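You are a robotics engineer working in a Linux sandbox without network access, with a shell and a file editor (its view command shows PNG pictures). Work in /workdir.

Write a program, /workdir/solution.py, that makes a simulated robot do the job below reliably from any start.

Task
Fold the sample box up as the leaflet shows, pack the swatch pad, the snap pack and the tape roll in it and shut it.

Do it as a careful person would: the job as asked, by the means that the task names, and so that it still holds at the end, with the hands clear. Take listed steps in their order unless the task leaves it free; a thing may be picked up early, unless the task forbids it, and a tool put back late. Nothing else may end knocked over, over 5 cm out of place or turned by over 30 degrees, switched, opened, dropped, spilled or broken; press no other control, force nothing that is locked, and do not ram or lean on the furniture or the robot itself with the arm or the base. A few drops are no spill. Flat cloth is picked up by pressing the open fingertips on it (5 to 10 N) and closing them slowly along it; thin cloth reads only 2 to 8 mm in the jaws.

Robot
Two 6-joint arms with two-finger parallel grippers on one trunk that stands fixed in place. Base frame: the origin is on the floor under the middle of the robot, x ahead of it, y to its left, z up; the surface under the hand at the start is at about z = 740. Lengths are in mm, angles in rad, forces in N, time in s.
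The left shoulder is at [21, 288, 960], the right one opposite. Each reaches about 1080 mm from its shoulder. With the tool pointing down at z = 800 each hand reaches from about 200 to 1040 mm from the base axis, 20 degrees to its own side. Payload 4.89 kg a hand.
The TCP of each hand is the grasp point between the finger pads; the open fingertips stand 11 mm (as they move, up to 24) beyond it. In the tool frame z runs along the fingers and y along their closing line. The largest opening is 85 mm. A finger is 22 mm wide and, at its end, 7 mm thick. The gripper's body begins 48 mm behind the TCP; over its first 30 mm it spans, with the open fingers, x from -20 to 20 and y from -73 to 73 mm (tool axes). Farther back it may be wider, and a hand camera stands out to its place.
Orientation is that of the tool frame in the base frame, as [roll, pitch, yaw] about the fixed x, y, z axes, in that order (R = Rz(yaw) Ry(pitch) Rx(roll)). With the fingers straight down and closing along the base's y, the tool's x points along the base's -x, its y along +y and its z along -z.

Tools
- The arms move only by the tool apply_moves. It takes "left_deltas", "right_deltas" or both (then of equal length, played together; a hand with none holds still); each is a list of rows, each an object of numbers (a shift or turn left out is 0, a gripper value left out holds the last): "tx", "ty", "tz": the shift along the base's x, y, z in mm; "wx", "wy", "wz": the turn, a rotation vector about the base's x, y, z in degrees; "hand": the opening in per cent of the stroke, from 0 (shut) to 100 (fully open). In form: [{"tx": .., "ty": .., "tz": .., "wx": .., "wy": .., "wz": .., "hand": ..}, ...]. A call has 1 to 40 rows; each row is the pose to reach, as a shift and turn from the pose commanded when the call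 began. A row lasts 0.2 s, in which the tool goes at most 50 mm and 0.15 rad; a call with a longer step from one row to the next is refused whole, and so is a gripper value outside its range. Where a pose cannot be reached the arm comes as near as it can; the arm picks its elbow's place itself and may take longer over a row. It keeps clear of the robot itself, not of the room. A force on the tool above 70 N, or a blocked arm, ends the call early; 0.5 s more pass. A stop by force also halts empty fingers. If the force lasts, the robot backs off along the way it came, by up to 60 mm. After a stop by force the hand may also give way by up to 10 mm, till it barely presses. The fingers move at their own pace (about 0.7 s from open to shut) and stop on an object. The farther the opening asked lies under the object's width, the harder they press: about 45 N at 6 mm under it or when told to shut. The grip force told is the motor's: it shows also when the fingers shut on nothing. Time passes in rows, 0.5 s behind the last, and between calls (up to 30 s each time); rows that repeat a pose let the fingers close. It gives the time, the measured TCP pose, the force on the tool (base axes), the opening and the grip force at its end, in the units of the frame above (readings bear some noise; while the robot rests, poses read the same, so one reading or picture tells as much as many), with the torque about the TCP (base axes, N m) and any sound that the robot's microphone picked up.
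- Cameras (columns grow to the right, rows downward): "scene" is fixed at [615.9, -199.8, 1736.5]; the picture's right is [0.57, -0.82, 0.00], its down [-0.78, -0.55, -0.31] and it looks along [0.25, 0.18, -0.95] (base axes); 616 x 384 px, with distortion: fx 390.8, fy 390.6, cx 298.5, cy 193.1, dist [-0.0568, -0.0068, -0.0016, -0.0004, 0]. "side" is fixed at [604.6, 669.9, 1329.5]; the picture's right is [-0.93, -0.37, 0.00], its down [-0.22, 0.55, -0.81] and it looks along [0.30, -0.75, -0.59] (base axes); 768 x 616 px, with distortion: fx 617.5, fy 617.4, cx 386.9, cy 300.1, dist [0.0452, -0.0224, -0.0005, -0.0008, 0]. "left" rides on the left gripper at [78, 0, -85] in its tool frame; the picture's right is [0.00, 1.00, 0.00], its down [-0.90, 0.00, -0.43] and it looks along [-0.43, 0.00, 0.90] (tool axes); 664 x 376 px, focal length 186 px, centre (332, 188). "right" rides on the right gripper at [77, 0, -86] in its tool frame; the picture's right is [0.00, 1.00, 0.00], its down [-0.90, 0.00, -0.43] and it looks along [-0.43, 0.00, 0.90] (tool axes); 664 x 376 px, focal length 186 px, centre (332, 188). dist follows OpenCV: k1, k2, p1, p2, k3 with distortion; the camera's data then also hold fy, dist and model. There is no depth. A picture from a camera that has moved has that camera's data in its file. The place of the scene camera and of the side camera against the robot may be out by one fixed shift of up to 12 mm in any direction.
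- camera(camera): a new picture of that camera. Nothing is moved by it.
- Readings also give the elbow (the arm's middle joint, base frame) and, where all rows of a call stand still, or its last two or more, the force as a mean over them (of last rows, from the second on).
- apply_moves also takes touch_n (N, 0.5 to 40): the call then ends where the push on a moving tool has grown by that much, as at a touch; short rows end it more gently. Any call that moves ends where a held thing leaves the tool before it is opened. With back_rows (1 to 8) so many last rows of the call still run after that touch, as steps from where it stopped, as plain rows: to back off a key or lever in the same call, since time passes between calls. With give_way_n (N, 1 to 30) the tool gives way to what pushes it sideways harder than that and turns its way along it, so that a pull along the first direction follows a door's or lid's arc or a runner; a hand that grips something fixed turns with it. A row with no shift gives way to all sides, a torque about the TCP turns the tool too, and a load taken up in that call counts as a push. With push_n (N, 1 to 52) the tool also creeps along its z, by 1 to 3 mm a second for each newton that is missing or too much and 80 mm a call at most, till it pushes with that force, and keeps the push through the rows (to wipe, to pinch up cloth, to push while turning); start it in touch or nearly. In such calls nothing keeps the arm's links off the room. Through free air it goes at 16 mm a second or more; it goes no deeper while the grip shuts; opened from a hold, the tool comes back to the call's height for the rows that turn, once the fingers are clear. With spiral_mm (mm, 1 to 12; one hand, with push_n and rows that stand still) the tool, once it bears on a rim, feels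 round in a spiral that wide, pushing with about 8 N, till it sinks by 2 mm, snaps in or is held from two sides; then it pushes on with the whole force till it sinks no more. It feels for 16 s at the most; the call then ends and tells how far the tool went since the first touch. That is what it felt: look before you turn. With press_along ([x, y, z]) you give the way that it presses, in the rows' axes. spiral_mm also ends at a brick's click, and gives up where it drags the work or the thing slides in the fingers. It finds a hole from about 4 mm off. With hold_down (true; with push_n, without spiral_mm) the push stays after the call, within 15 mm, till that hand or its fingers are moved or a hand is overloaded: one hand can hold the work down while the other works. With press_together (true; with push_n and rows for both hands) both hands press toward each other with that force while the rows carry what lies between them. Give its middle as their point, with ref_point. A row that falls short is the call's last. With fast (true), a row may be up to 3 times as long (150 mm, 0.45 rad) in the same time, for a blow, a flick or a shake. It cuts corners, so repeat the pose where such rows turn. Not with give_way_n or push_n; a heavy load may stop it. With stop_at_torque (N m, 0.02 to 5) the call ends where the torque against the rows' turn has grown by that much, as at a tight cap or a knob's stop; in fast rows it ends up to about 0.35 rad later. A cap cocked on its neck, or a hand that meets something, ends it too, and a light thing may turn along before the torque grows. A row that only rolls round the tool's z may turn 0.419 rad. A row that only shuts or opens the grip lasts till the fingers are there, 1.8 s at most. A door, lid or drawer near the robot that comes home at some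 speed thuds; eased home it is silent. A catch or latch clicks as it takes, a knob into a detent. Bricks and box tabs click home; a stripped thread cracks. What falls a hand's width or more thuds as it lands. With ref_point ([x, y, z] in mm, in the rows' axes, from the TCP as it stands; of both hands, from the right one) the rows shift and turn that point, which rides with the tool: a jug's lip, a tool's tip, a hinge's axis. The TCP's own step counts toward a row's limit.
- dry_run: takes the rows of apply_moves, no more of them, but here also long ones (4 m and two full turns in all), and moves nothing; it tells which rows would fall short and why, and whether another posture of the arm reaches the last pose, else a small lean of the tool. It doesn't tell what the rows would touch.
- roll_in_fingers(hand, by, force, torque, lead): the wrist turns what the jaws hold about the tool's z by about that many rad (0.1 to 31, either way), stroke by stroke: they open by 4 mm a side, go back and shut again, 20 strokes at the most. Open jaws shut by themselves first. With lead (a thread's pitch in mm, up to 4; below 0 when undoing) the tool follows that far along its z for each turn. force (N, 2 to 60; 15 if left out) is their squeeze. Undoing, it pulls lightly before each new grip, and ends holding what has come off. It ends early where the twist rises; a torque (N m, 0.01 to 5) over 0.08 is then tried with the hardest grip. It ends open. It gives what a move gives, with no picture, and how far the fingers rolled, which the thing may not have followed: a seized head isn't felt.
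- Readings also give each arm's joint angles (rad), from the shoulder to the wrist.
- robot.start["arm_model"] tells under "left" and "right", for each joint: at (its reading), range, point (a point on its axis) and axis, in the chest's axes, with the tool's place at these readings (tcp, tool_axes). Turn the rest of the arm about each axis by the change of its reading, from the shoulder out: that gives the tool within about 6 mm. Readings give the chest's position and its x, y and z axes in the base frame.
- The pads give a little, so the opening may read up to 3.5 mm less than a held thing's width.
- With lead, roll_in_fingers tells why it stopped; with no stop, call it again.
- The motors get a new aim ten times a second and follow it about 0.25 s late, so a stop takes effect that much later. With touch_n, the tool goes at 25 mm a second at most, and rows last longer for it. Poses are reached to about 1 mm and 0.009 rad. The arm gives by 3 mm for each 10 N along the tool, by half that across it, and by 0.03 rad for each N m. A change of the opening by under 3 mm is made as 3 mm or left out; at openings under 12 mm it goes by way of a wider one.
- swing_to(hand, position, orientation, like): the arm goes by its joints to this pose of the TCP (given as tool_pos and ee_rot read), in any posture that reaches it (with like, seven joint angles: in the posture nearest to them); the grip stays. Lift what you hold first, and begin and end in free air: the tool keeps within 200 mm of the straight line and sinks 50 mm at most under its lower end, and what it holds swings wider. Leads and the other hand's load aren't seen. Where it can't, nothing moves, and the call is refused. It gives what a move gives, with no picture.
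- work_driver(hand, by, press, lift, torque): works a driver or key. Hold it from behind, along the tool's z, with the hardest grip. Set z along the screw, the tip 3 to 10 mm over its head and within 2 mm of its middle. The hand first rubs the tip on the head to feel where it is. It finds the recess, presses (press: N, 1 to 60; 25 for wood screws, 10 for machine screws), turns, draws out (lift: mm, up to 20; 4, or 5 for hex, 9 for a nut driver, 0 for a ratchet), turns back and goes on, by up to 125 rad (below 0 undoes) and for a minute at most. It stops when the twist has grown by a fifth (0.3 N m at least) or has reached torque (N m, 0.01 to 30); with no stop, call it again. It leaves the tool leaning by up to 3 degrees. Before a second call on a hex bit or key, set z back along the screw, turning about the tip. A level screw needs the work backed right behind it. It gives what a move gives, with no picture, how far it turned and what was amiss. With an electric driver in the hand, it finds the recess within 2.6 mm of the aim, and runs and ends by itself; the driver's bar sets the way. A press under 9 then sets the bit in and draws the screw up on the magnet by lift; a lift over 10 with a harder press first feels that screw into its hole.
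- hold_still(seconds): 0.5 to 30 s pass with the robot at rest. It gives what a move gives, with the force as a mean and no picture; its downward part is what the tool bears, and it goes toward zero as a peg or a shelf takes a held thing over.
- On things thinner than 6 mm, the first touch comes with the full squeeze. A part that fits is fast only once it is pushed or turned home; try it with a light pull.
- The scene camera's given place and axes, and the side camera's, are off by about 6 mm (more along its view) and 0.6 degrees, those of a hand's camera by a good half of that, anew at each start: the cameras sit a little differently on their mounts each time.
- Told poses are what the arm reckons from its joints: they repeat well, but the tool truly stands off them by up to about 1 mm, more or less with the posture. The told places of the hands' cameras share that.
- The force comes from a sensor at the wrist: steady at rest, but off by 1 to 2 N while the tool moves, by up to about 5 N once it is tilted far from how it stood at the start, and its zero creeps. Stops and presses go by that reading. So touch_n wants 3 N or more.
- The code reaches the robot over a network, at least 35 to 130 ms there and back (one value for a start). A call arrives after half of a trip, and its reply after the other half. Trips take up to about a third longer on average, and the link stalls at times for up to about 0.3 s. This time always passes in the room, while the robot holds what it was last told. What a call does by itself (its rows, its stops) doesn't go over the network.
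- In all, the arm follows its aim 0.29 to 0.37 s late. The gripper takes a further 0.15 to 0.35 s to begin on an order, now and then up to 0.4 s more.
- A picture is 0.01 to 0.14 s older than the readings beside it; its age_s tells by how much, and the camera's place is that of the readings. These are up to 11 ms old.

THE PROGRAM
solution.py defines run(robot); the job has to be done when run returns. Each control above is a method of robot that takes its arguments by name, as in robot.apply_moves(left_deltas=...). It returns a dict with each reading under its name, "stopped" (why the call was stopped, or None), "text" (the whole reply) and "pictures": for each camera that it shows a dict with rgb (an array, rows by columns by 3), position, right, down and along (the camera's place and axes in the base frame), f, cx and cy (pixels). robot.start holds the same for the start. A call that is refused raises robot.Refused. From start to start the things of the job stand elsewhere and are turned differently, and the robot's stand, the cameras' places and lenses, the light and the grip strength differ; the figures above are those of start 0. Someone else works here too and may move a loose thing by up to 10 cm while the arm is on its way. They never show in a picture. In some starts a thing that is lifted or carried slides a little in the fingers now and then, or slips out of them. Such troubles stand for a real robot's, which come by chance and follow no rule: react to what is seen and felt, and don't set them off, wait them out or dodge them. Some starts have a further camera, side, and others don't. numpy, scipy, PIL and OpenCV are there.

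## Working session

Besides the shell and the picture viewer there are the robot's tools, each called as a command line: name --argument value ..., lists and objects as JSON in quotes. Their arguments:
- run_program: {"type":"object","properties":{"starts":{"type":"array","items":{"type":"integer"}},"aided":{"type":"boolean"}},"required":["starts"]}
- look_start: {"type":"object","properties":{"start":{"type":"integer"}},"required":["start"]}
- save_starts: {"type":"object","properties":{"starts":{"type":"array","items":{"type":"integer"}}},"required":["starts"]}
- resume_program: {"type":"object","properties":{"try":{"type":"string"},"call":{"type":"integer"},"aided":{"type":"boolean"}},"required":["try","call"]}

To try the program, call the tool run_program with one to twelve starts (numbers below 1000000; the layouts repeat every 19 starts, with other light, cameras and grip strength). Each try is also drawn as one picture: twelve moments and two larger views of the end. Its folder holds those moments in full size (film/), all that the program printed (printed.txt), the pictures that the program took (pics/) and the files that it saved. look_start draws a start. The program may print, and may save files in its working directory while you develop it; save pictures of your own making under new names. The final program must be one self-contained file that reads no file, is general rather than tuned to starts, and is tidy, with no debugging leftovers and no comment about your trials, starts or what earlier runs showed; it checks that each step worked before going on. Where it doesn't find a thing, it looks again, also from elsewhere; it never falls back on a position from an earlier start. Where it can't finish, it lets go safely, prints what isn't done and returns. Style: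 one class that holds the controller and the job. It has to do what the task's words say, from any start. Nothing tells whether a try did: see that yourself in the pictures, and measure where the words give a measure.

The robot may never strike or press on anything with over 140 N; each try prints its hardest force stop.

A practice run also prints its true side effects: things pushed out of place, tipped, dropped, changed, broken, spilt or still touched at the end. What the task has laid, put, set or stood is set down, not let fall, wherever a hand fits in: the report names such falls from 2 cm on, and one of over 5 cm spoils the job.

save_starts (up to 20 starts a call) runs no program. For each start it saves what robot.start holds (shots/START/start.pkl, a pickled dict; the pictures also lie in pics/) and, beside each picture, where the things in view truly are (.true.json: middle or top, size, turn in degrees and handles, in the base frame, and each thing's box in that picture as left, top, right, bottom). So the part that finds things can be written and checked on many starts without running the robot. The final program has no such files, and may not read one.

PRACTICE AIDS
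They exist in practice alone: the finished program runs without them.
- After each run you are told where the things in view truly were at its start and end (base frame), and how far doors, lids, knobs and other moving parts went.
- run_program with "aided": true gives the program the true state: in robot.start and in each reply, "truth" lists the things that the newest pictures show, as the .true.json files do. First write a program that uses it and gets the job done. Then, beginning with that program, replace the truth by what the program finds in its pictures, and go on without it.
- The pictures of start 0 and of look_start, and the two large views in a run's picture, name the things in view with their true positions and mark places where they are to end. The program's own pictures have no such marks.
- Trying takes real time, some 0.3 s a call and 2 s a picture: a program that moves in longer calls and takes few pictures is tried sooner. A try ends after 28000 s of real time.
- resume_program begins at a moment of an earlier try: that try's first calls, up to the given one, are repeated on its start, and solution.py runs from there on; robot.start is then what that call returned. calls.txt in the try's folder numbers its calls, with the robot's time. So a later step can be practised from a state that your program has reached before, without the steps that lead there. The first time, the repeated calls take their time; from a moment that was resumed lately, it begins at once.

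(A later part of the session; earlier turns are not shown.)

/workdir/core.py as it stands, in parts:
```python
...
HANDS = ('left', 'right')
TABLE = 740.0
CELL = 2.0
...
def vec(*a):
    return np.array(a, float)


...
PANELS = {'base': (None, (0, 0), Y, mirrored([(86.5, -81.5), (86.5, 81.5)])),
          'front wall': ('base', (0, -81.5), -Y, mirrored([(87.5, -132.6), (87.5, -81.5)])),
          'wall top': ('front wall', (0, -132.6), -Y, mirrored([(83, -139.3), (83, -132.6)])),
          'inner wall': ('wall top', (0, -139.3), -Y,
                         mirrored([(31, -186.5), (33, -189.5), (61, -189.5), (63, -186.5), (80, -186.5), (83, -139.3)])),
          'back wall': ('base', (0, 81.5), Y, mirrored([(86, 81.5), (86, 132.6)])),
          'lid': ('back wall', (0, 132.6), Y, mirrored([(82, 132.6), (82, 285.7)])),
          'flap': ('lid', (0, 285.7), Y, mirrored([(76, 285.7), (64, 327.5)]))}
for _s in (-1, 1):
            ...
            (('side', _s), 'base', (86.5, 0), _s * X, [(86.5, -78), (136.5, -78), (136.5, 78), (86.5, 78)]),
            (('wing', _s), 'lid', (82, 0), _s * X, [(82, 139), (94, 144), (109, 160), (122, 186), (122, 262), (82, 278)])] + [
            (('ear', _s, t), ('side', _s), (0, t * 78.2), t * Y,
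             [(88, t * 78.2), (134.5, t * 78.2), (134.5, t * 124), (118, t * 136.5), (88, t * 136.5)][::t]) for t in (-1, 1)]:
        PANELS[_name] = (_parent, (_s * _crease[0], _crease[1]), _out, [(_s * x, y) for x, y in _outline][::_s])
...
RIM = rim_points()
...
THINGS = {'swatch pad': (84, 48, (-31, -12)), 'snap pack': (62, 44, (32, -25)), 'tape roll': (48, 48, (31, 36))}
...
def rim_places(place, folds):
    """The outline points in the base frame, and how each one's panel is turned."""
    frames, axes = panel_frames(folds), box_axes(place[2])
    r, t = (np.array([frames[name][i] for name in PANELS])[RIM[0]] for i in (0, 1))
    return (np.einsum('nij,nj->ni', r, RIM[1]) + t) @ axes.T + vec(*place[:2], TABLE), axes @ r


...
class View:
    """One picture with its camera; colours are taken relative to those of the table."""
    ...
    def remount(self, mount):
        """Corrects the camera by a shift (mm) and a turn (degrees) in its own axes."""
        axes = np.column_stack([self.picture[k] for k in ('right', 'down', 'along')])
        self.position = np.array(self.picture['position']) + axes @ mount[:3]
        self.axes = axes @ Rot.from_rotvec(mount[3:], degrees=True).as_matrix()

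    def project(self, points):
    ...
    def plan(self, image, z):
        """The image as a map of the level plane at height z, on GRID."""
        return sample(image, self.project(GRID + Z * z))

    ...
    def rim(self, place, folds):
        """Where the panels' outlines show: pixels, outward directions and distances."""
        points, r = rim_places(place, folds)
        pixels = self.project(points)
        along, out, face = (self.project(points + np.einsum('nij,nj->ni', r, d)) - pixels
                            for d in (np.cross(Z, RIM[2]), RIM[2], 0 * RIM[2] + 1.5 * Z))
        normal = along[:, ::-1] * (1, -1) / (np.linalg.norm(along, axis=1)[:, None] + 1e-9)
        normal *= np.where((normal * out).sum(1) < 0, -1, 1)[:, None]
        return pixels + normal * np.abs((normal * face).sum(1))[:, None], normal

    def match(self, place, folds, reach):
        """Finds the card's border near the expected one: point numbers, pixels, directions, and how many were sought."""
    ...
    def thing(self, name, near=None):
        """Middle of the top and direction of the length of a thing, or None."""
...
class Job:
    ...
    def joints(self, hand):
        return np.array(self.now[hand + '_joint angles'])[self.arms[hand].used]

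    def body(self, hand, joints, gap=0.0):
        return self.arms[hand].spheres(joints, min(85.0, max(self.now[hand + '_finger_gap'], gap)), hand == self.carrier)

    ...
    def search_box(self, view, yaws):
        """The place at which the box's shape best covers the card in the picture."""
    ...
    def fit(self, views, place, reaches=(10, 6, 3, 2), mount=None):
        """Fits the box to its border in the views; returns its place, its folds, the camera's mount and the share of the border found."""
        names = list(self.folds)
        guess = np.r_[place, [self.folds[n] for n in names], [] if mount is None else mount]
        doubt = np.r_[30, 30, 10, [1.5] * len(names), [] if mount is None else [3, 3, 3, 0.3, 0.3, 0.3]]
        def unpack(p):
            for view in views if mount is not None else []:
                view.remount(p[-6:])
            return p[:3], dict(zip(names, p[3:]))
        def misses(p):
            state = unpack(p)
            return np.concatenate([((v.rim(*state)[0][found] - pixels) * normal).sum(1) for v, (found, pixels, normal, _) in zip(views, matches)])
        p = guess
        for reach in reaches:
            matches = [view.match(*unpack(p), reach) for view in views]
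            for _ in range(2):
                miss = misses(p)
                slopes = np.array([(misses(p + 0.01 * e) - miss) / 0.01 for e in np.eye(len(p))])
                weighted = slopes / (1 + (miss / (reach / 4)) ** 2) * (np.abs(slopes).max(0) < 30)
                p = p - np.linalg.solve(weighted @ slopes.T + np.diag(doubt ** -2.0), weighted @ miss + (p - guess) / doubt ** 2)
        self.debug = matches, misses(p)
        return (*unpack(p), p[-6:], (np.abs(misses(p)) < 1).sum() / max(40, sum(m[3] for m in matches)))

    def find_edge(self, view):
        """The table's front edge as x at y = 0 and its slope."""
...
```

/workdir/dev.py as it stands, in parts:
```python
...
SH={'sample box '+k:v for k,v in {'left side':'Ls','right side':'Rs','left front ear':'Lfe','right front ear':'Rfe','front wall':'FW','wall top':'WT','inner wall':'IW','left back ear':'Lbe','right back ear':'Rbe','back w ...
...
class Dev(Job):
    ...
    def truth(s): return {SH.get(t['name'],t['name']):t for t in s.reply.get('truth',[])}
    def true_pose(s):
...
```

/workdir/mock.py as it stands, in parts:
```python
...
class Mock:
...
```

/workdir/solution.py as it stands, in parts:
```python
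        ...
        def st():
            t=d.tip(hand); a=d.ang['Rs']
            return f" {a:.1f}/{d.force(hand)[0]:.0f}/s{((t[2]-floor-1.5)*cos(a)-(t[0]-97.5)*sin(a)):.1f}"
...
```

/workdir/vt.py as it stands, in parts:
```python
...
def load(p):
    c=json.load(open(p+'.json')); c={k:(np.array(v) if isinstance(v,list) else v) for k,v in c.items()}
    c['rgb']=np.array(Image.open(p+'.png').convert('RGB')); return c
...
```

View /workdir/v/a.png

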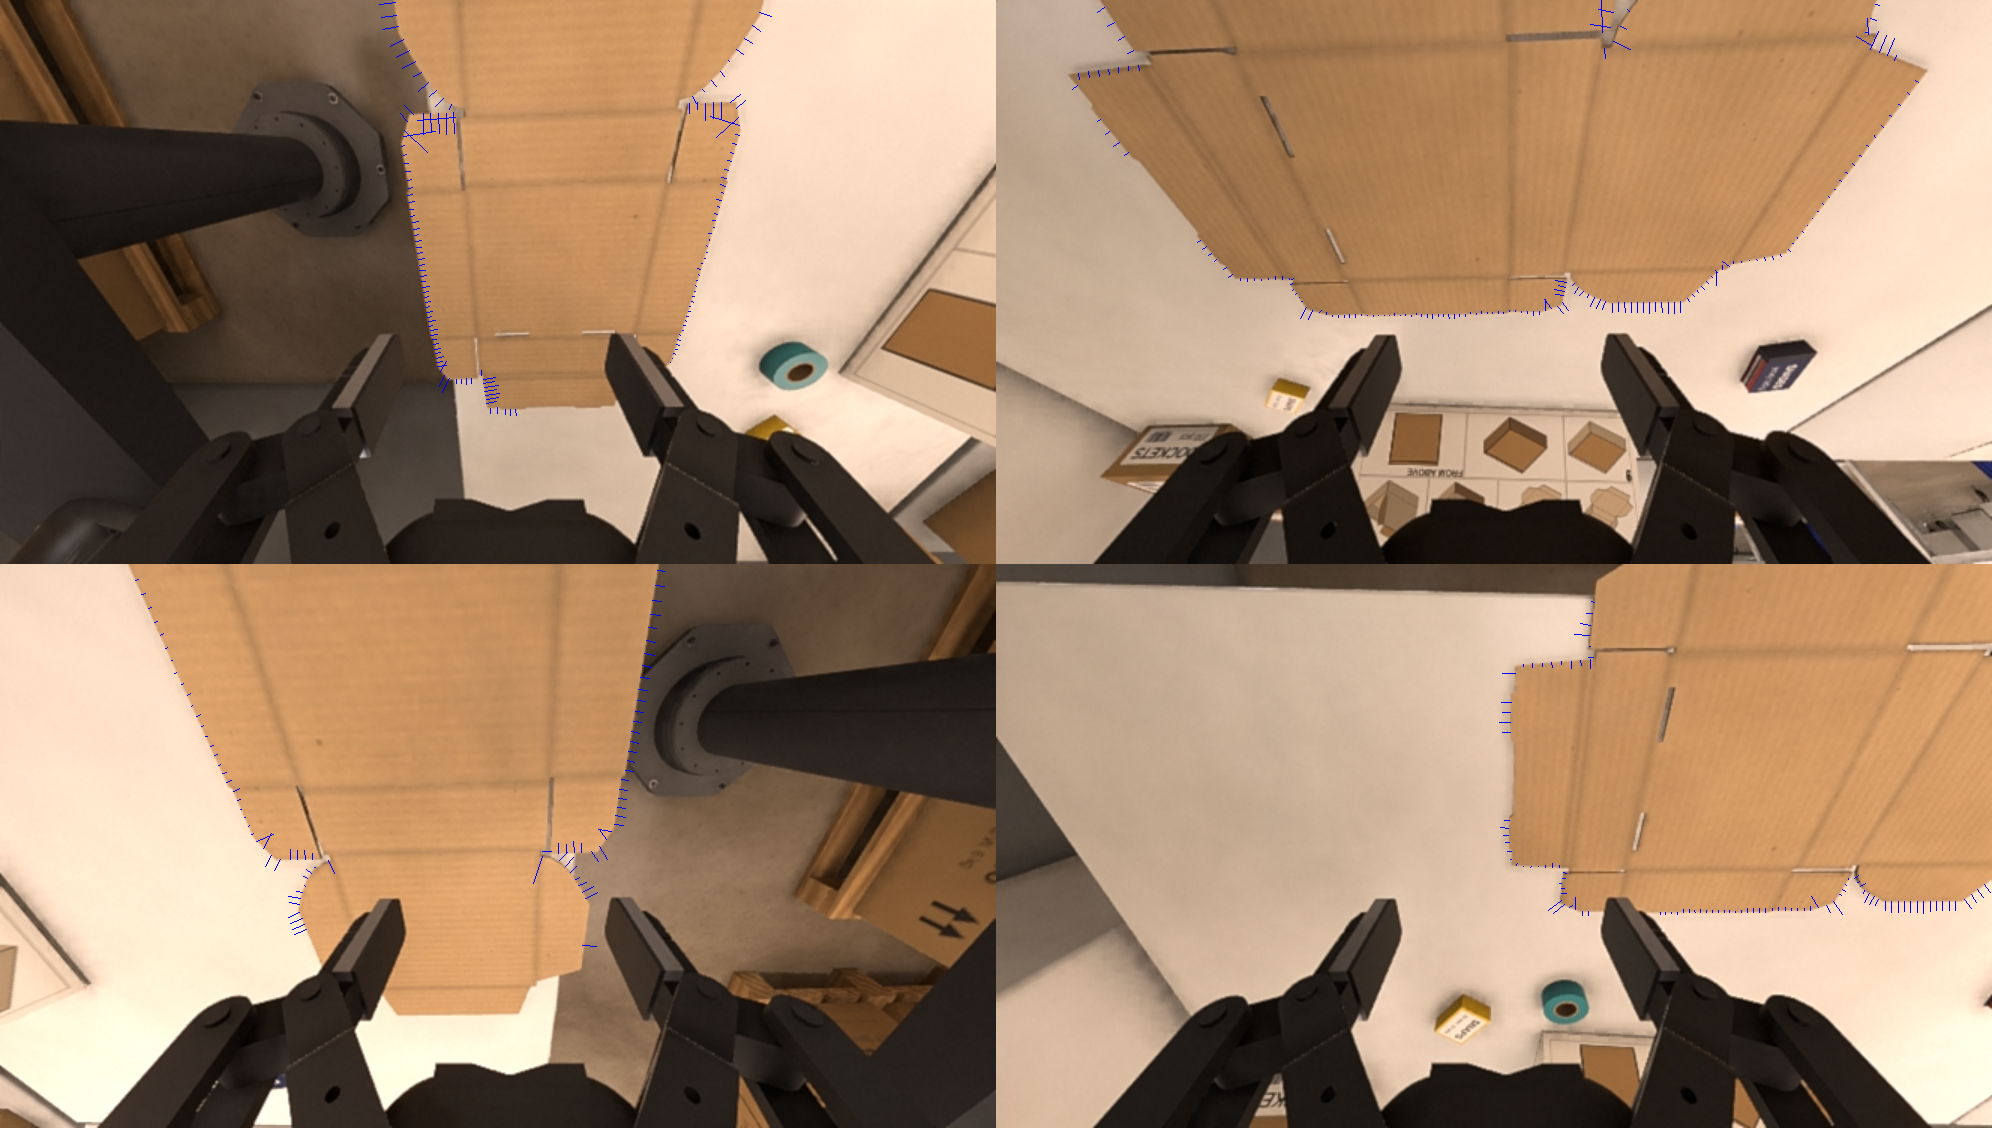

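```bash
cd /workdir && cat t4.py | head -12; cat > t7.py <<'E'
import sys,glob,pickle,json,os
import core
from core import *
from dev import Dev,SH
from mock import Mock
np.set_printoptions(precision=1, suppress=True, linewidth=200)
groups=[]
for run in sys.argv[1:]:
    D=[pickle.load(open(f,'rb')) for f in sorted(glob.glob(f'runs/{run}*/view*.pkl'))]
    for cam in HANDS: groups.append([(View(d['pic'],d['mount'],d['sph']),d['true']) for d in D if d['cam']==cam and not d['folds']])
for n in range(19):
    r=Mock(n); j=Dev(r); T=[]
    for f in glob.glob(f'shots/{n}/**/*.true.json',recursive=True):
        t=json.load(open(f)); T+=t if isinstance(t,list) else t['things']
    j.reply={'truth':T}; tp=vec(*j.true_pose()); sph=np.vstack([j.body(h,j.joints(h)) for h in HANDS])
    for cam in HANDS: groups.append([(View(r.start['pictures'][cam],np.zeros(6),sph),tp)])
S=np.zeros(len(RIM[0])); W=S.copy(); ms=[]
for g in groups:
    m=np.zeros(6)
    for reach in (8,4,3):
        for v,_ in g: v.remount(m)
        M=[v.match(t,{},reach) for v,t in g]
        def res(x,split=False):
            for v,_ in g: v.remount(x)
            r=[((v.rim(t,{})[0][f]-p)*n).sum(1) for (v,t),(f,p,n,_) in zip(g,M)]
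            return r if split else np.r_[np.concatenate(r),x/vec(3,3,5,.35,.35,.35)*.7]
        m=least_squares(res,m,loss='soft_l1',f_scale=1).x
    if sum(len(k[0]) for k in M)<80: continue
    ms.append(m)
    for (v,t),(f,p,n,_),r in zip(g,M,res(m,True)):
        pts,R=rim_places(t,{}); s=((v.project(pts+np.einsum('nij,nj->ni',R,RIM[2]))-v.project(pts))[f]*n).sum(1)
        ok=abs(r)<2.5
        S[f[ok]]+=(-r*s)[ok]; W[f[ok]]+=(s*s)[ok]
print(len(ms),np.mean(ms,0).round(2).tolist(),np.std(ms,0).round(2).tolist())
names=list(PANELS); last=None
for i in range(len(S)):
    if RIM[1][i][0]<-3.1: continue
    k=np.linalg.norm(RIM[1]*(-1,1,1)-RIM[1][i],axis=1)+np.linalg.norm(RIM[2]*(-1,1,1)-RIM[2][i],axis=1); k=k.argmin()
    if W[i]+W[k]<3: continue
    key=(names[RIM[0][i]],tuple(RIM[2][i][:2].round(2).tolist()))
    if key!=last: print('\n',key,RIM[1][i][:2],end=': '); last=key
    print(f'{(S[i]+S[k])/(W[i]+W[k]):.1f}',end=' ')
E
time python3 t7.py 046
```

```text
from mock import *
import json,time
from PIL import Image
ims=[]
for n in range(19):
    j=MJob(Mock(n)); j.folds={}; st=j.robot.start
    sp=np.vstack([j.arms[h].spheres(np.array(st[h+'_joint angles'])[j.arms[h].used],85) for h in HANDS])
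    t0=time.time(); v=View(st['pictures']['scene'],np.zeros(6),sp); t1=time.time()
    sc,pl=j.search_box(v,range(-178,180,4)); t2=time.time()
    p,_,_,share=j.fit([v],pl,(5,3,2)); t3=time.time()
    d=json.load(open(f'shots/{n}/pics/000_scene.true.json')); d=d if isinstance(d,list) else d.get('things',d); b=[t for t in d if t['name']=='sample box'][0]
    e=j.find_edge(v)
40 [0.78, 2.44, 4.1, 0.07, -0.12, 0.03] [2.3, 2.57, 4.48, 0.28, 0.3, 0.25]

 ('front wall', (0.0, -1.0)) [  84.5 -132.6]: -0.2 
 ('wall top', (1.0, 0.0)) [  83.  -135.9]: 0.4 
 ('inner wall', (0.0, -1.0)) [  36.5 -189.5]: 0.1 0.2 0.2 0.2 0.2 0.4 
 ('inner wall', (1.0, -0.06)) [  80.2 -183.1]: 0.1 0.2 0.2 0.1 0.1 0.0 -0.0 
 ('inner wall', (0.0, -1.0)) [   3.1 -186.5]: -0.1 -0.1 -0.1 -0.2 0.2 
 ('back wall', (0.0, 1.0)) [ 82.9 132.6]: 0.8 
 ('lid', (1.0, 0.0)) [ 82.  135.7]: -0.4 -0.4 
 ('lid', (0.0, 1.0)) [ 79.  285.7]: -0.5 
 ('flap', (0.96, 0.28)) [ 75.1 288.7]: 0.0 0.1 0.2 0.3 0.3 0.4 0.3 
 ('flap', (0.0, 1.0)) [ 61.  327.5]: -0.4 -0.4 -0.3 -0.3 -0.3 -0.3 -0.3 -0.3 -0.3 -0.3 -0.3 
 (('side', 1), (1.0, 0.0)) [136.5 -75. ]: -0.2 -0.2 -0.1 -0.2 -0.2 -0.1 -0.1 -0.2 -0.0 -0.1 -0.1 -0.1 -0.1 -0.1 -0.1 -0.1 -0.2 -0.2 -0.2 -0.2 -0.2 -0.2 -0.3 -0.3 -0.4 -0.4 
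 (('wing', 1), (0.38, -0.92)) [ 85.  140.2]: 0.1 0.8 
 (('wing', 1), (0.73, -0.68)) [ 96.5 146.7]: 1.2 1.0 0.8 
 (('wing', 1), (0.89, -0.45)) [110.6 163.2]: 0.5 1.2 1.4 1.3 
 (('wing', 1), (1.0, 0.0)) [122.  189.2]: 1.6 1.4 1.3 1.3 1.3 1.3 1.3 1.3 1.3 1.2 1.1 1.2 
 (('wing', 1), (0.37, 0.93)) [119.1 263.1]: 0.3 0.3 0.3 0.3 0.2 0.2 0.1 
 (('ear', 1, -1), (0.0, -1.0)) [  91.  -136.5]: 0.0 0.3 0.2 0.1 -0.0 
 (('ear', 1, -1), (0.6, -0.8)) [ 120.8 -134.4]: 2.4 1.6 -1.9 
 (('ear', 1, -1), (1.0, 0.0)) [ 134.5 -120.7]: -1.7 0.1 0.1 0.2 0.1 0.0 -0.0 
 (('ear', 1, 1), (1.0, 0.0)) [134.5  81.5]: -0.2 -0.1 -0.2 -0.2 -0.2 -0.2 -2.1 
 (('ear', 1, 1), (0.6, 0.8)) [131.8 126.1]: -2.1 1.4 3.0 
 (('ear', 1, 1), (0.0, 1.0)) [115.  136.5]: 0.3 0.1 0.3 0.1 -0.5 
 (('ear', 1, 1), (-1.0, 0.0)) [ 88.  133.3]: -1.4 
real	0m8.109s
user	0m10.392s
sys	0m0.632s
```

```bash
cd /workdir && python3 - <<'E'
s=open('core.py').read()
s=s.replace("[(82, 139), (94, 144), (109, 160), (122, 186), (122, 262), (82, 278)]","[(82, 139), (95, 143.3), (109.5, 159.3), (123.4, 185), (123.4, 262), (82, 278.3)]")
s=s.replace("(134.5, t * 124), (118, t * 136.5), (88, t * 136.5)","(134.5, t * 116.8), (124.7, t * 136.8), (88, t * 136.8)")
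open('core.py','w').write(s)
E
python3 t7.py 046 | cut -c1-130; python3 t6.py 046 | head -6
```

```text
40 [0.03, 1.94, 3.16, -0.0, -0.05, -0.0] [2.07, 2.37, 4.46, 0.24, 0.25, 0.24]

 ('front wall', (0.0, -1.0)) [  84.5 -132.6]: 0.0 
 ('wall top', (1.0, 0.0)) [  83.  -135.9]: 0.4 
 ('inner wall', (0.0, -1.0)) [  36.5 -189.5]: 0.3 0.3 0.3 0.4 0.3 0.5 
 ('inner wall', (1.0, -0.06)) [  80.2 -183.1]: 0.2 0.2 0.2 0.2 0.1 0.0 0.0 
 ('inner wall', (0.0, -1.0)) [   3.1 -186.5]: 0.0 0.1 0.1 0.0 0.3 
 ('lid', (1.0, 0.0)) [ 82.  135.7]: -0.3 -0.0 
 ('lid', (0.0, 1.0)) [ 79.  285.7]: -0.3 
 ('flap', (0.96, 0.28)) [ 75.1 288.7]: 0.1 0.3 0.4 0.5 0.6 0.6 0.5 
 ('flap', (0.0, 1.0)) [ 61.  327.5]: -0.3 -0.2 -0.1 -0.2 -0.2 -0.2 -0.2 -0.1 -0.2 -0.2 -0.2 
 (('side', 1), (1.0, 0.0)) [136.5 -75. ]: -0.1 -0.1 -0.1 -0.1 -0.0 -0.1 -0.0 -0.1 0.0 -0.0 0.0 0.0 0.0 0.0 0.0 0.0 -0.0 0.0 -0.0 -
 (('wing', 1), (0.31, -0.95)) [ 85.2 140.1]: -0.2 0.1 
 (('wing', 1), (0.74, -0.67)) [ 97.4 146. ]: 0.3 0.2 0.2 
 (('wing', 1), (0.88, -0.48)) [111.2 162.5]: -0.1 0.4 0.4 0.1 
 (('wing', 1), (1.0, 0.0)) [123.4 188.2]: 0.5 0.5 0.4 0.4 0.4 0.4 0.4 0.4 0.4 0.3 0.3 0.3 
 (('wing', 1), (0.37, 0.93)) [120.4 263.2]: -0.0 0.0 0.0 0.0 -0.0 -0.0 -0.1 
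 (('ear', 1, -1), (0.0, -1.0)) [  91.1 -136.8]: -0.1 0.2 0.1 0.1 0.1 -0.0 
 (('ear', 1, -1), (0.9, -0.44)) [ 126.3 -133.5]: 0.1 0.2 0.1 
 (('ear', 1, -1), (1.0, 0.0)) [ 134.5 -113.6]: 0.1 0.2 0.2 0.1 0.1 0.0 
 (('ear', 1, -1), (-1.0, 0.0)) [  88.  -133.5]: -0.9 
 (('ear', 1, 1), (1.0, 0.0)) [134.5  81.4]: 0.0 0.1 0.0 0.1 0.1 0.0 
 (('ear', 1, 1), (0.9, 0.44)) [132.9 120.1]: -0.1 -0.1 -0.0 
 (('ear', 1, 1), (0.0, 1.0)) [121.6 136.8]: -0.2 -0.2 -0.2 -0.1 -0.3 -0.6 
 (('ear', 1, 1), (-1.0, 0.0)) [ 88.  133.5]: -1.3 
right [-1.91 -0.67  6.44 -0.05 -0.44  0.31  0.    0.    0.  ] rms [0.44 0.36 0.86 0.53 0.35 0.39 0.56 0.54] n [(134, np.int64(135)), (167, np.int64(167)), (84, np.int64(84)), (102, np.int64(102)), (136, np.int64(136)), (134, np.int64(134)), (76, np.int64(76)), (135, np.int64(135))]
right [-2.02 -0.42  5.41 -0.18 -0.5   0.35  0.    0.76  0.  ] rms [0.38 0.37 0.59 0.37 0.36 0.4  0.33 0.45] n 
right [-2.01 -0.36  5.62 -0.17 -0.51  0.35 -0.09  0.76  0.  ] rms [0.38 0.36 0.59 0.37 0.36 0.39 0.32 0.46] n 
left [ 1.91  0.09 -3.13 -0.07  0.04 -0.03  0.    0.    0.  ] rms [0.43 0.37 0.43] n [(121, np.int64(122)), (140, np.int64(140)), (83, np.int64(83))]
left [ 1.96 -0.04 -3.54 -0.15  0.03 -0.04  0.    0.22  0.  ] rms [0.44 0.35 0.42] n 
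left [ 1.83  0.93 -1.14  0.07  0.08 -0.07 -1.08  0.25  0.  ] rms [0.53 0.26 0.35] n 
```

```bash
cd /workdir && python3 - <<'E'
s=open('core.py').read()
s=s.replace("(123.4, 185), (123.4, 262)","(123.8, 185), (123.8, 262)").replace("(109.5, 159.3)","(109.8, 159.1)").replace("(64, 327.5)","(64.7, 327.3)")
s=s.replace('''        """Corrects the camera by a shift (mm) and a turn (degrees) in its own axes."""''','''        """Corrects the camera by a shift (mm) and a turn (degrees) in its own axes, and for its blur of borders (pixels)."""''')
s=s.replace("Rot.from_rotvec(mount[3:], degrees=True).as_matrix()\n","Rot.from_rotvec(mount[3:6], degrees=True).as_matrix()\n        self.swell = mount[6]\n")
s=s.replace("pixels + normal * np.abs((normal * face).sum(1))[:, None], normal","pixels + normal * (np.abs((normal * face).sum(1))[:, None] + self.swell), normal")
s=s.replace("np.zeros(6)","np.zeros(7)").replace("p[-6:]","p[-7:]").replace("[3, 3, 3, 0.3, 0.3, 0.3]","[3, 3, 5, 0.3, 0.3, 0.3, 0.5]")
open('core.py','w').write(s)
E
cat > t8.py <<'E'
import sys,glob,pickle
from mock import *
for run in sys.argv[1:]:
  D=[pickle.load(open(f,'rb')) for f in sorted(glob.glob(f'runs/{run}*/view*.pkl'))]
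  j=Job(Mock(5))
  for cam in HANDS:
    ds=[d for d in D if d['cam']==cam]
    V=[View(d['pic'],np.zeros(7),d['sph']) for d in ds]
    j.folds={}
    p,_,m,sh=j.fit(V[:3],ds[0]['true']+1,mount=np.zeros(7)); print(cam,p-ds[0]['true'],m.round(2).tolist(),round(sh,2))
    for v,d in zip(V,ds):
        v.remount(m); j.folds=d['folds']; p,f,_,sh=j.fit([v],d['true']+1); print('  ',p-d['true'],round(sh,2),np.sqrt(np.mean(np.clip(j.debug[1],-1,1)**2)).round(2),np.median(j.debug[1]).round(2))
E
python3 t8.py 046
```

```text
left [ 0.4 -0.5  0. ] [1.82, 0.11, -3.56, -0.19, 0.02, -0.06, 0.31] 0.99
   [ 0.3 -0.4 -0. ] 0.99 0.24 -0.03
   [ 0.5 -0.6  0. ] 0.99 0.22 0.07
   [ 0.4 -0.7  0. ] 0.99 0.24 -0.02
right [-0.2 -0.5  0.2] [-2.64, -0.48, 6.29, -0.02, -0.41, 0.25, 0.3] 0.98
   [-0.2 -0.2  0.2] 0.98 0.23 -0.05
   [-0.2 -0.6  0.2] 0.96 0.28 0.03
   [-0.4 -0.6  0.1] 1.0 0.21 -0.03
   [-0.8 -1.8  0.2] 0.99 0.25 -0.06
   [-0.9 -0.9  0.1] 0.94 0.3 0.07
   [-0.8 -1.   0. ] 0.96 0.29 0.11
   [-1.2 -1.3  0.1] 0.96 0.28 0.02
   [-1.  -1.8  0.2] 0.95 0.34 -0.04
```

```bash
cd /workdir && cat > lay.py <<'E'
from mock import *
import json,glob,os
from dev import Dev
def layout(n):
    r=Mock(n); j=Dev(r); T=[]
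    for f in glob.glob(f'shots/{n}/**/*.true.json',recursive=True):
        t=json.load(open(f)); T+=t if isinstance(t,list) else t['things']
    j.reply={'truth':T}; tp=vec(*j.true_pose()); T=j.truth(); j=Job(r)
    sph=np.vstack([j.body(h,j.joints(h)) for h in HANDS])
    v=View(r.start['pictures']['scene'],np.zeros(7),sph)
    pl=j.search_box(v,tp[2]+np.arange(-4,5,4))[1]
    p,_,m,_=j.fit([v],pl,mount=np.zeros(7)); e=j.find_edge(v)
    return dict(true=tp,edge=(e[0]+tp[0]-p[0],e[1]),bias=p-tp,things={k:(vec(*T[k]['centre'][:2],759),T[k]['yaw']) for k in THINGS if k in T},seen={k:v.thing(k) for k in THINGS})
if __name__=='__main__':
    Ls=[layout(n) for n in range(19)]; pickle.dump(Ls,open('layouts.pkl','wb'))
    for n,l in enumerate(Ls):
        print(n,l['true'].round().astype(int),'edge %.0f %.0f'%(l['edge'][0],np.degrees(l['edge'][1])),l['bias'][:2].round().astype(int),'|',' '.join(f"{k[:2]}({p[0]:.0f},{p[1]:.0f};d{p[0]-l['edge'][0]-l['edge'][1]*p[1]:.0f} e{'-' if l['seen'][k] is None else round(np.linalg.norm(l['seen'][k][0][:2]-l['bias'][:2]-p[:2]))})" for k,(p,a) in l['things'].items()))
E
python3 lay.py
```

```text
0 [781 -58  18] edge 599 -0 [7 5] | sw(1035,188;d437 e5) sn(742,-346;d141 e3) ta(896,-335;d295 e3)
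1 [782 -64  14] edge 564 -2 [-9 -8] | sw(881,343;d331 e3) sn(677,-364;d98 e17) ta(927,-413;d345 e1)
2 [ 736 -119    5] edge 577 -6 [ 6 12] | sw(898,325;d353 e6) sn(958,-214;d360 e5) ta(991,-292;d385 e5)
3 [ 764 -177  -20] edge 619 0 [1 1] | sw(808,290;d187 e4) sn(819,-486;d203 e3) ta(1030,-275;d412 e3)
4 [ 761 -212    1] edge 521 -1 [-16  -2] | sw(812,264;d297 e6) sn(665,-531;d133 e7) ta(929,-457;d398 e6)
5 [ 710 -153    1] edge 535 2 [-1 -1] | sw(892,331;d345 e4) sn(946,-335;d424 e16) ta(912,-209;d385 e1)
6 [768   1  15] edge 531 -6 [ -6 -15] | sw(723,400;d236 e3) sn(628,-248;d69 e6) ta(970,-359;d399 e10)
7 [ 724 -302  -10] edge 540 4 [5 7] | sw(989,81;d443 e4) sn(579,-532;d78 e2) ta(749,-585;d252 e3)
8 [ 813 -160   43] edge 626 -3 [ 3 -6] | sw(897,142;d278 e4) sn(875,-561;d221 e6) ta(877,-400;d231 e1)
9 [814 -17 155] edge 564 5 [-1 -6] | sw(862,277;d275 e5) sn(707,-554;d189 e25) ta(768,-432;d240 e4)
10 [738 -76  15] edge 558 4 [4 0] | sw(922,408;d335 e6) sn(670,-388;d139 e-) ta(818,-406;d288 e6)
11 [738 -85  29] edge 563 -7 [-9  5] | sw(812,284;d285 e7) sn(859,-314;d256 e4) ta(1003,-226;d411 e5)
12 [ 716   27 -152] edge 568 7 [-12   2] | sw(936,82;d358 e7) sn(594,-458;d81 e-) ta(792,-394;d272 e3)
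13 [754  22  12] edge 550 -3 [4 2] | sw(685,431;d158 e-) sn(670,-221;d108 e5) ta(747,-333;d179 e12)
14 [826 -42  20] edge 563 -6 [-15   9] | sw(859,363;d336 e2) sn(976,-257;d384 e5) ta(744,-305;d147 e4)
15 [760 -44   3] edge 565 -4 [6 1] | sw(839,406;d306 e3) sn(686,-302;d97 e5) ta(827,-286;d240 e5)
16 [748 -36  -1] edge 568 -6 [ 6 -5] | sw(681,345;d149 e-) sn(937,-242;d343 e4) ta(957,-111;d377 e3)
17 [800 -86  42] edge 603 -3 [-7 -2] | sw(861,303;d273 e3) sn(975,-317;d356 e8) ta(938,-415;d315 e5)
18 [738 -57   1] edge 541 -1 [7 5] | sw(846,361;d314 e5) sn(933,-284;d384 e18) ta(806,-370;d255 e4)
```

```bash
cd /workdir && cat > t9.py <<'E'
from mock import *
import json,glob
ims=[]; S={}
for n in range(19):
    for f in glob.glob(f'shots/{n}/**/*.true.json',recursive=True):
        t=json.load(open(f))
        for x in (t if isinstance(t,list) else t['things']):
            if not x['name'].startswith('sample'): S.setdefault(x['name'],set()).add(tuple(x.get('size',())))
print(S)
for n in (0,3,6,7,8,9,10,12,13,14,15,16):
    j=Job(Mock(n)); st=j.robot.start
    v=View(st['pictures']['scene'],np.zeros(7),np.vstack([j.body(h,j.joints(h)) for h in HANDS]))
    g=v.green; rough=np.maximum.reduce([cv2.morphologyEx(np.ascontiguousarray(c),cv2.MORPH_GRADIENT,np.ones((3,3))) for c in (v.red,v.blue)])
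    bare=((rough<0.12)&(g>-0.7)&(abs(v.red-v.blue)<0.2)&(v.free>0)).astype(np.float32)
    D=cv2.distanceTransform((v.plan(bare,TABLE)>0.5).astype(np.uint8),cv2.DIST_L2,5)*CELL
    im=v.plan(st['pictures']['scene']['rgb'],TABLE).copy()
    im[(D>0)&(D<=3)]=(255,0,0); im[(D>60)&(D<=64)]=(0,160,0)
    im=cv2.resize(im[::-1,::-1],None,fx=.6,fy=.6,interpolation=cv2.INTER_AREA); cv2.putText(im,str(n),(5,20),0,.7,(255,255,0),2); ims.append(im)
cv2.imwrite('v/a.png',np.vstack([np.hstack(ims[i:i+3]) for i in range(0,12,3)])[...,::-1])
E
python3 t9.py
```

```text
{'swatch pad': {(84.0, 48.0, 19.0)}, 'snap pack': {(62.0, 44.0, 19.0)}, 'tape roll': {(54.0, 51.0, 20.0)}, 'leaflet': {(420.0, 193.0, 265.0)}}
```

View /workdir/v/a.png

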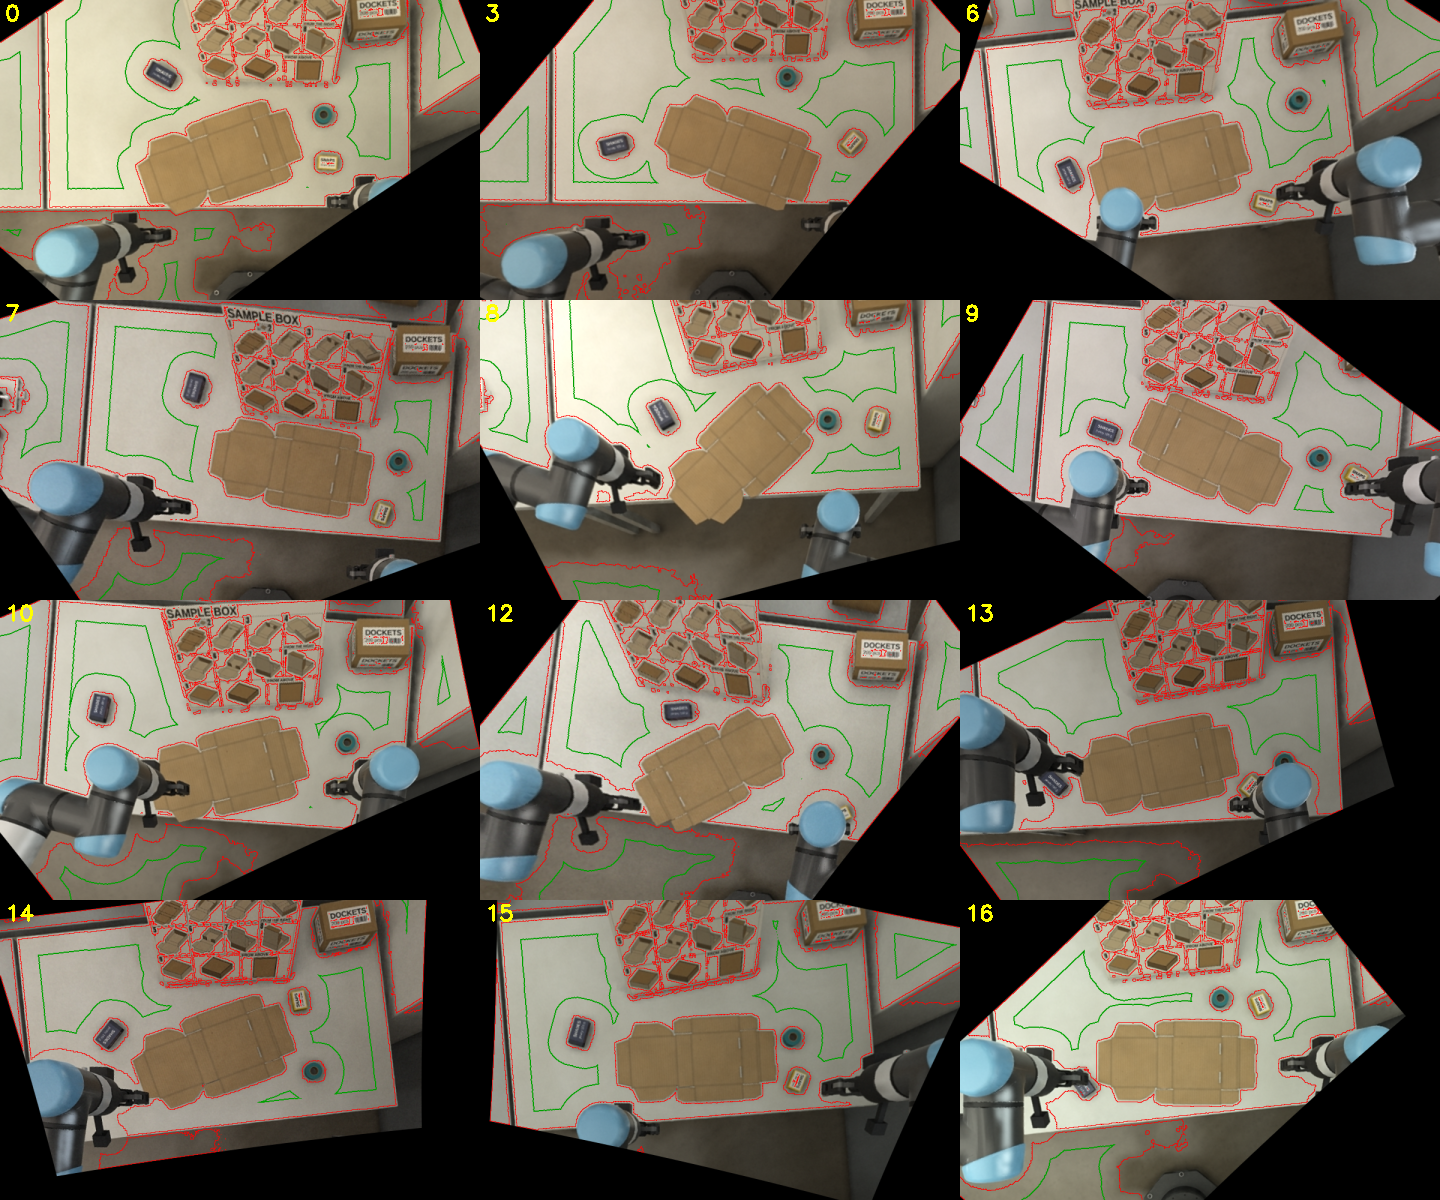

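```bash
cd /workdir && cat > t10.py <<'E'
import sys,glob,pickle
from mock import *
D=[pickle.load(open(f,'rb')) for f in sorted(glob.glob(f'runs/046*/view*.pkl'))]
for d in D:
    v=View(d['pic'],np.zeros(7),d['sph']); im=d['pic']['rgb']
    print(d['cam'],(im[0,0]+4.)/v.rgb[0,0],np.median(im[v.card>0],axis=0))
E
python3 t10.py; grep -h -o "STOP [^t].*" runs/04*/full.txt | cut -c1-200 | sort | uniq -c | head
```

```text
scene [212. 200. 183.] [148. 116.  78.]
right [258. 228. 202.] [197. 144.  95.]
right [247. 217. 191.] [179. 130.  85.]
right [259. 236. 209.] [202. 148.  97.]
left [229. 213. 194.] [177. 138.  93.]
left [243.  226.  205.5] [178. 139.  94.]
left [219. 204. 184.] [163. 127.  85.]
right [241. 212. 186.] [205. 150.  98.]
right [258. 229. 203.] [201. 147.  97.]
right [258. 232. 206.] [203. 149.  98.]
right [218. 191. 167.] [178. 130.  84.]
right [259. 246. 218.] [206. 150.  98.]
      1 STOP stopped in row 4 (right hand): the held thing left the tool; the commanded pose is now the measured one
```

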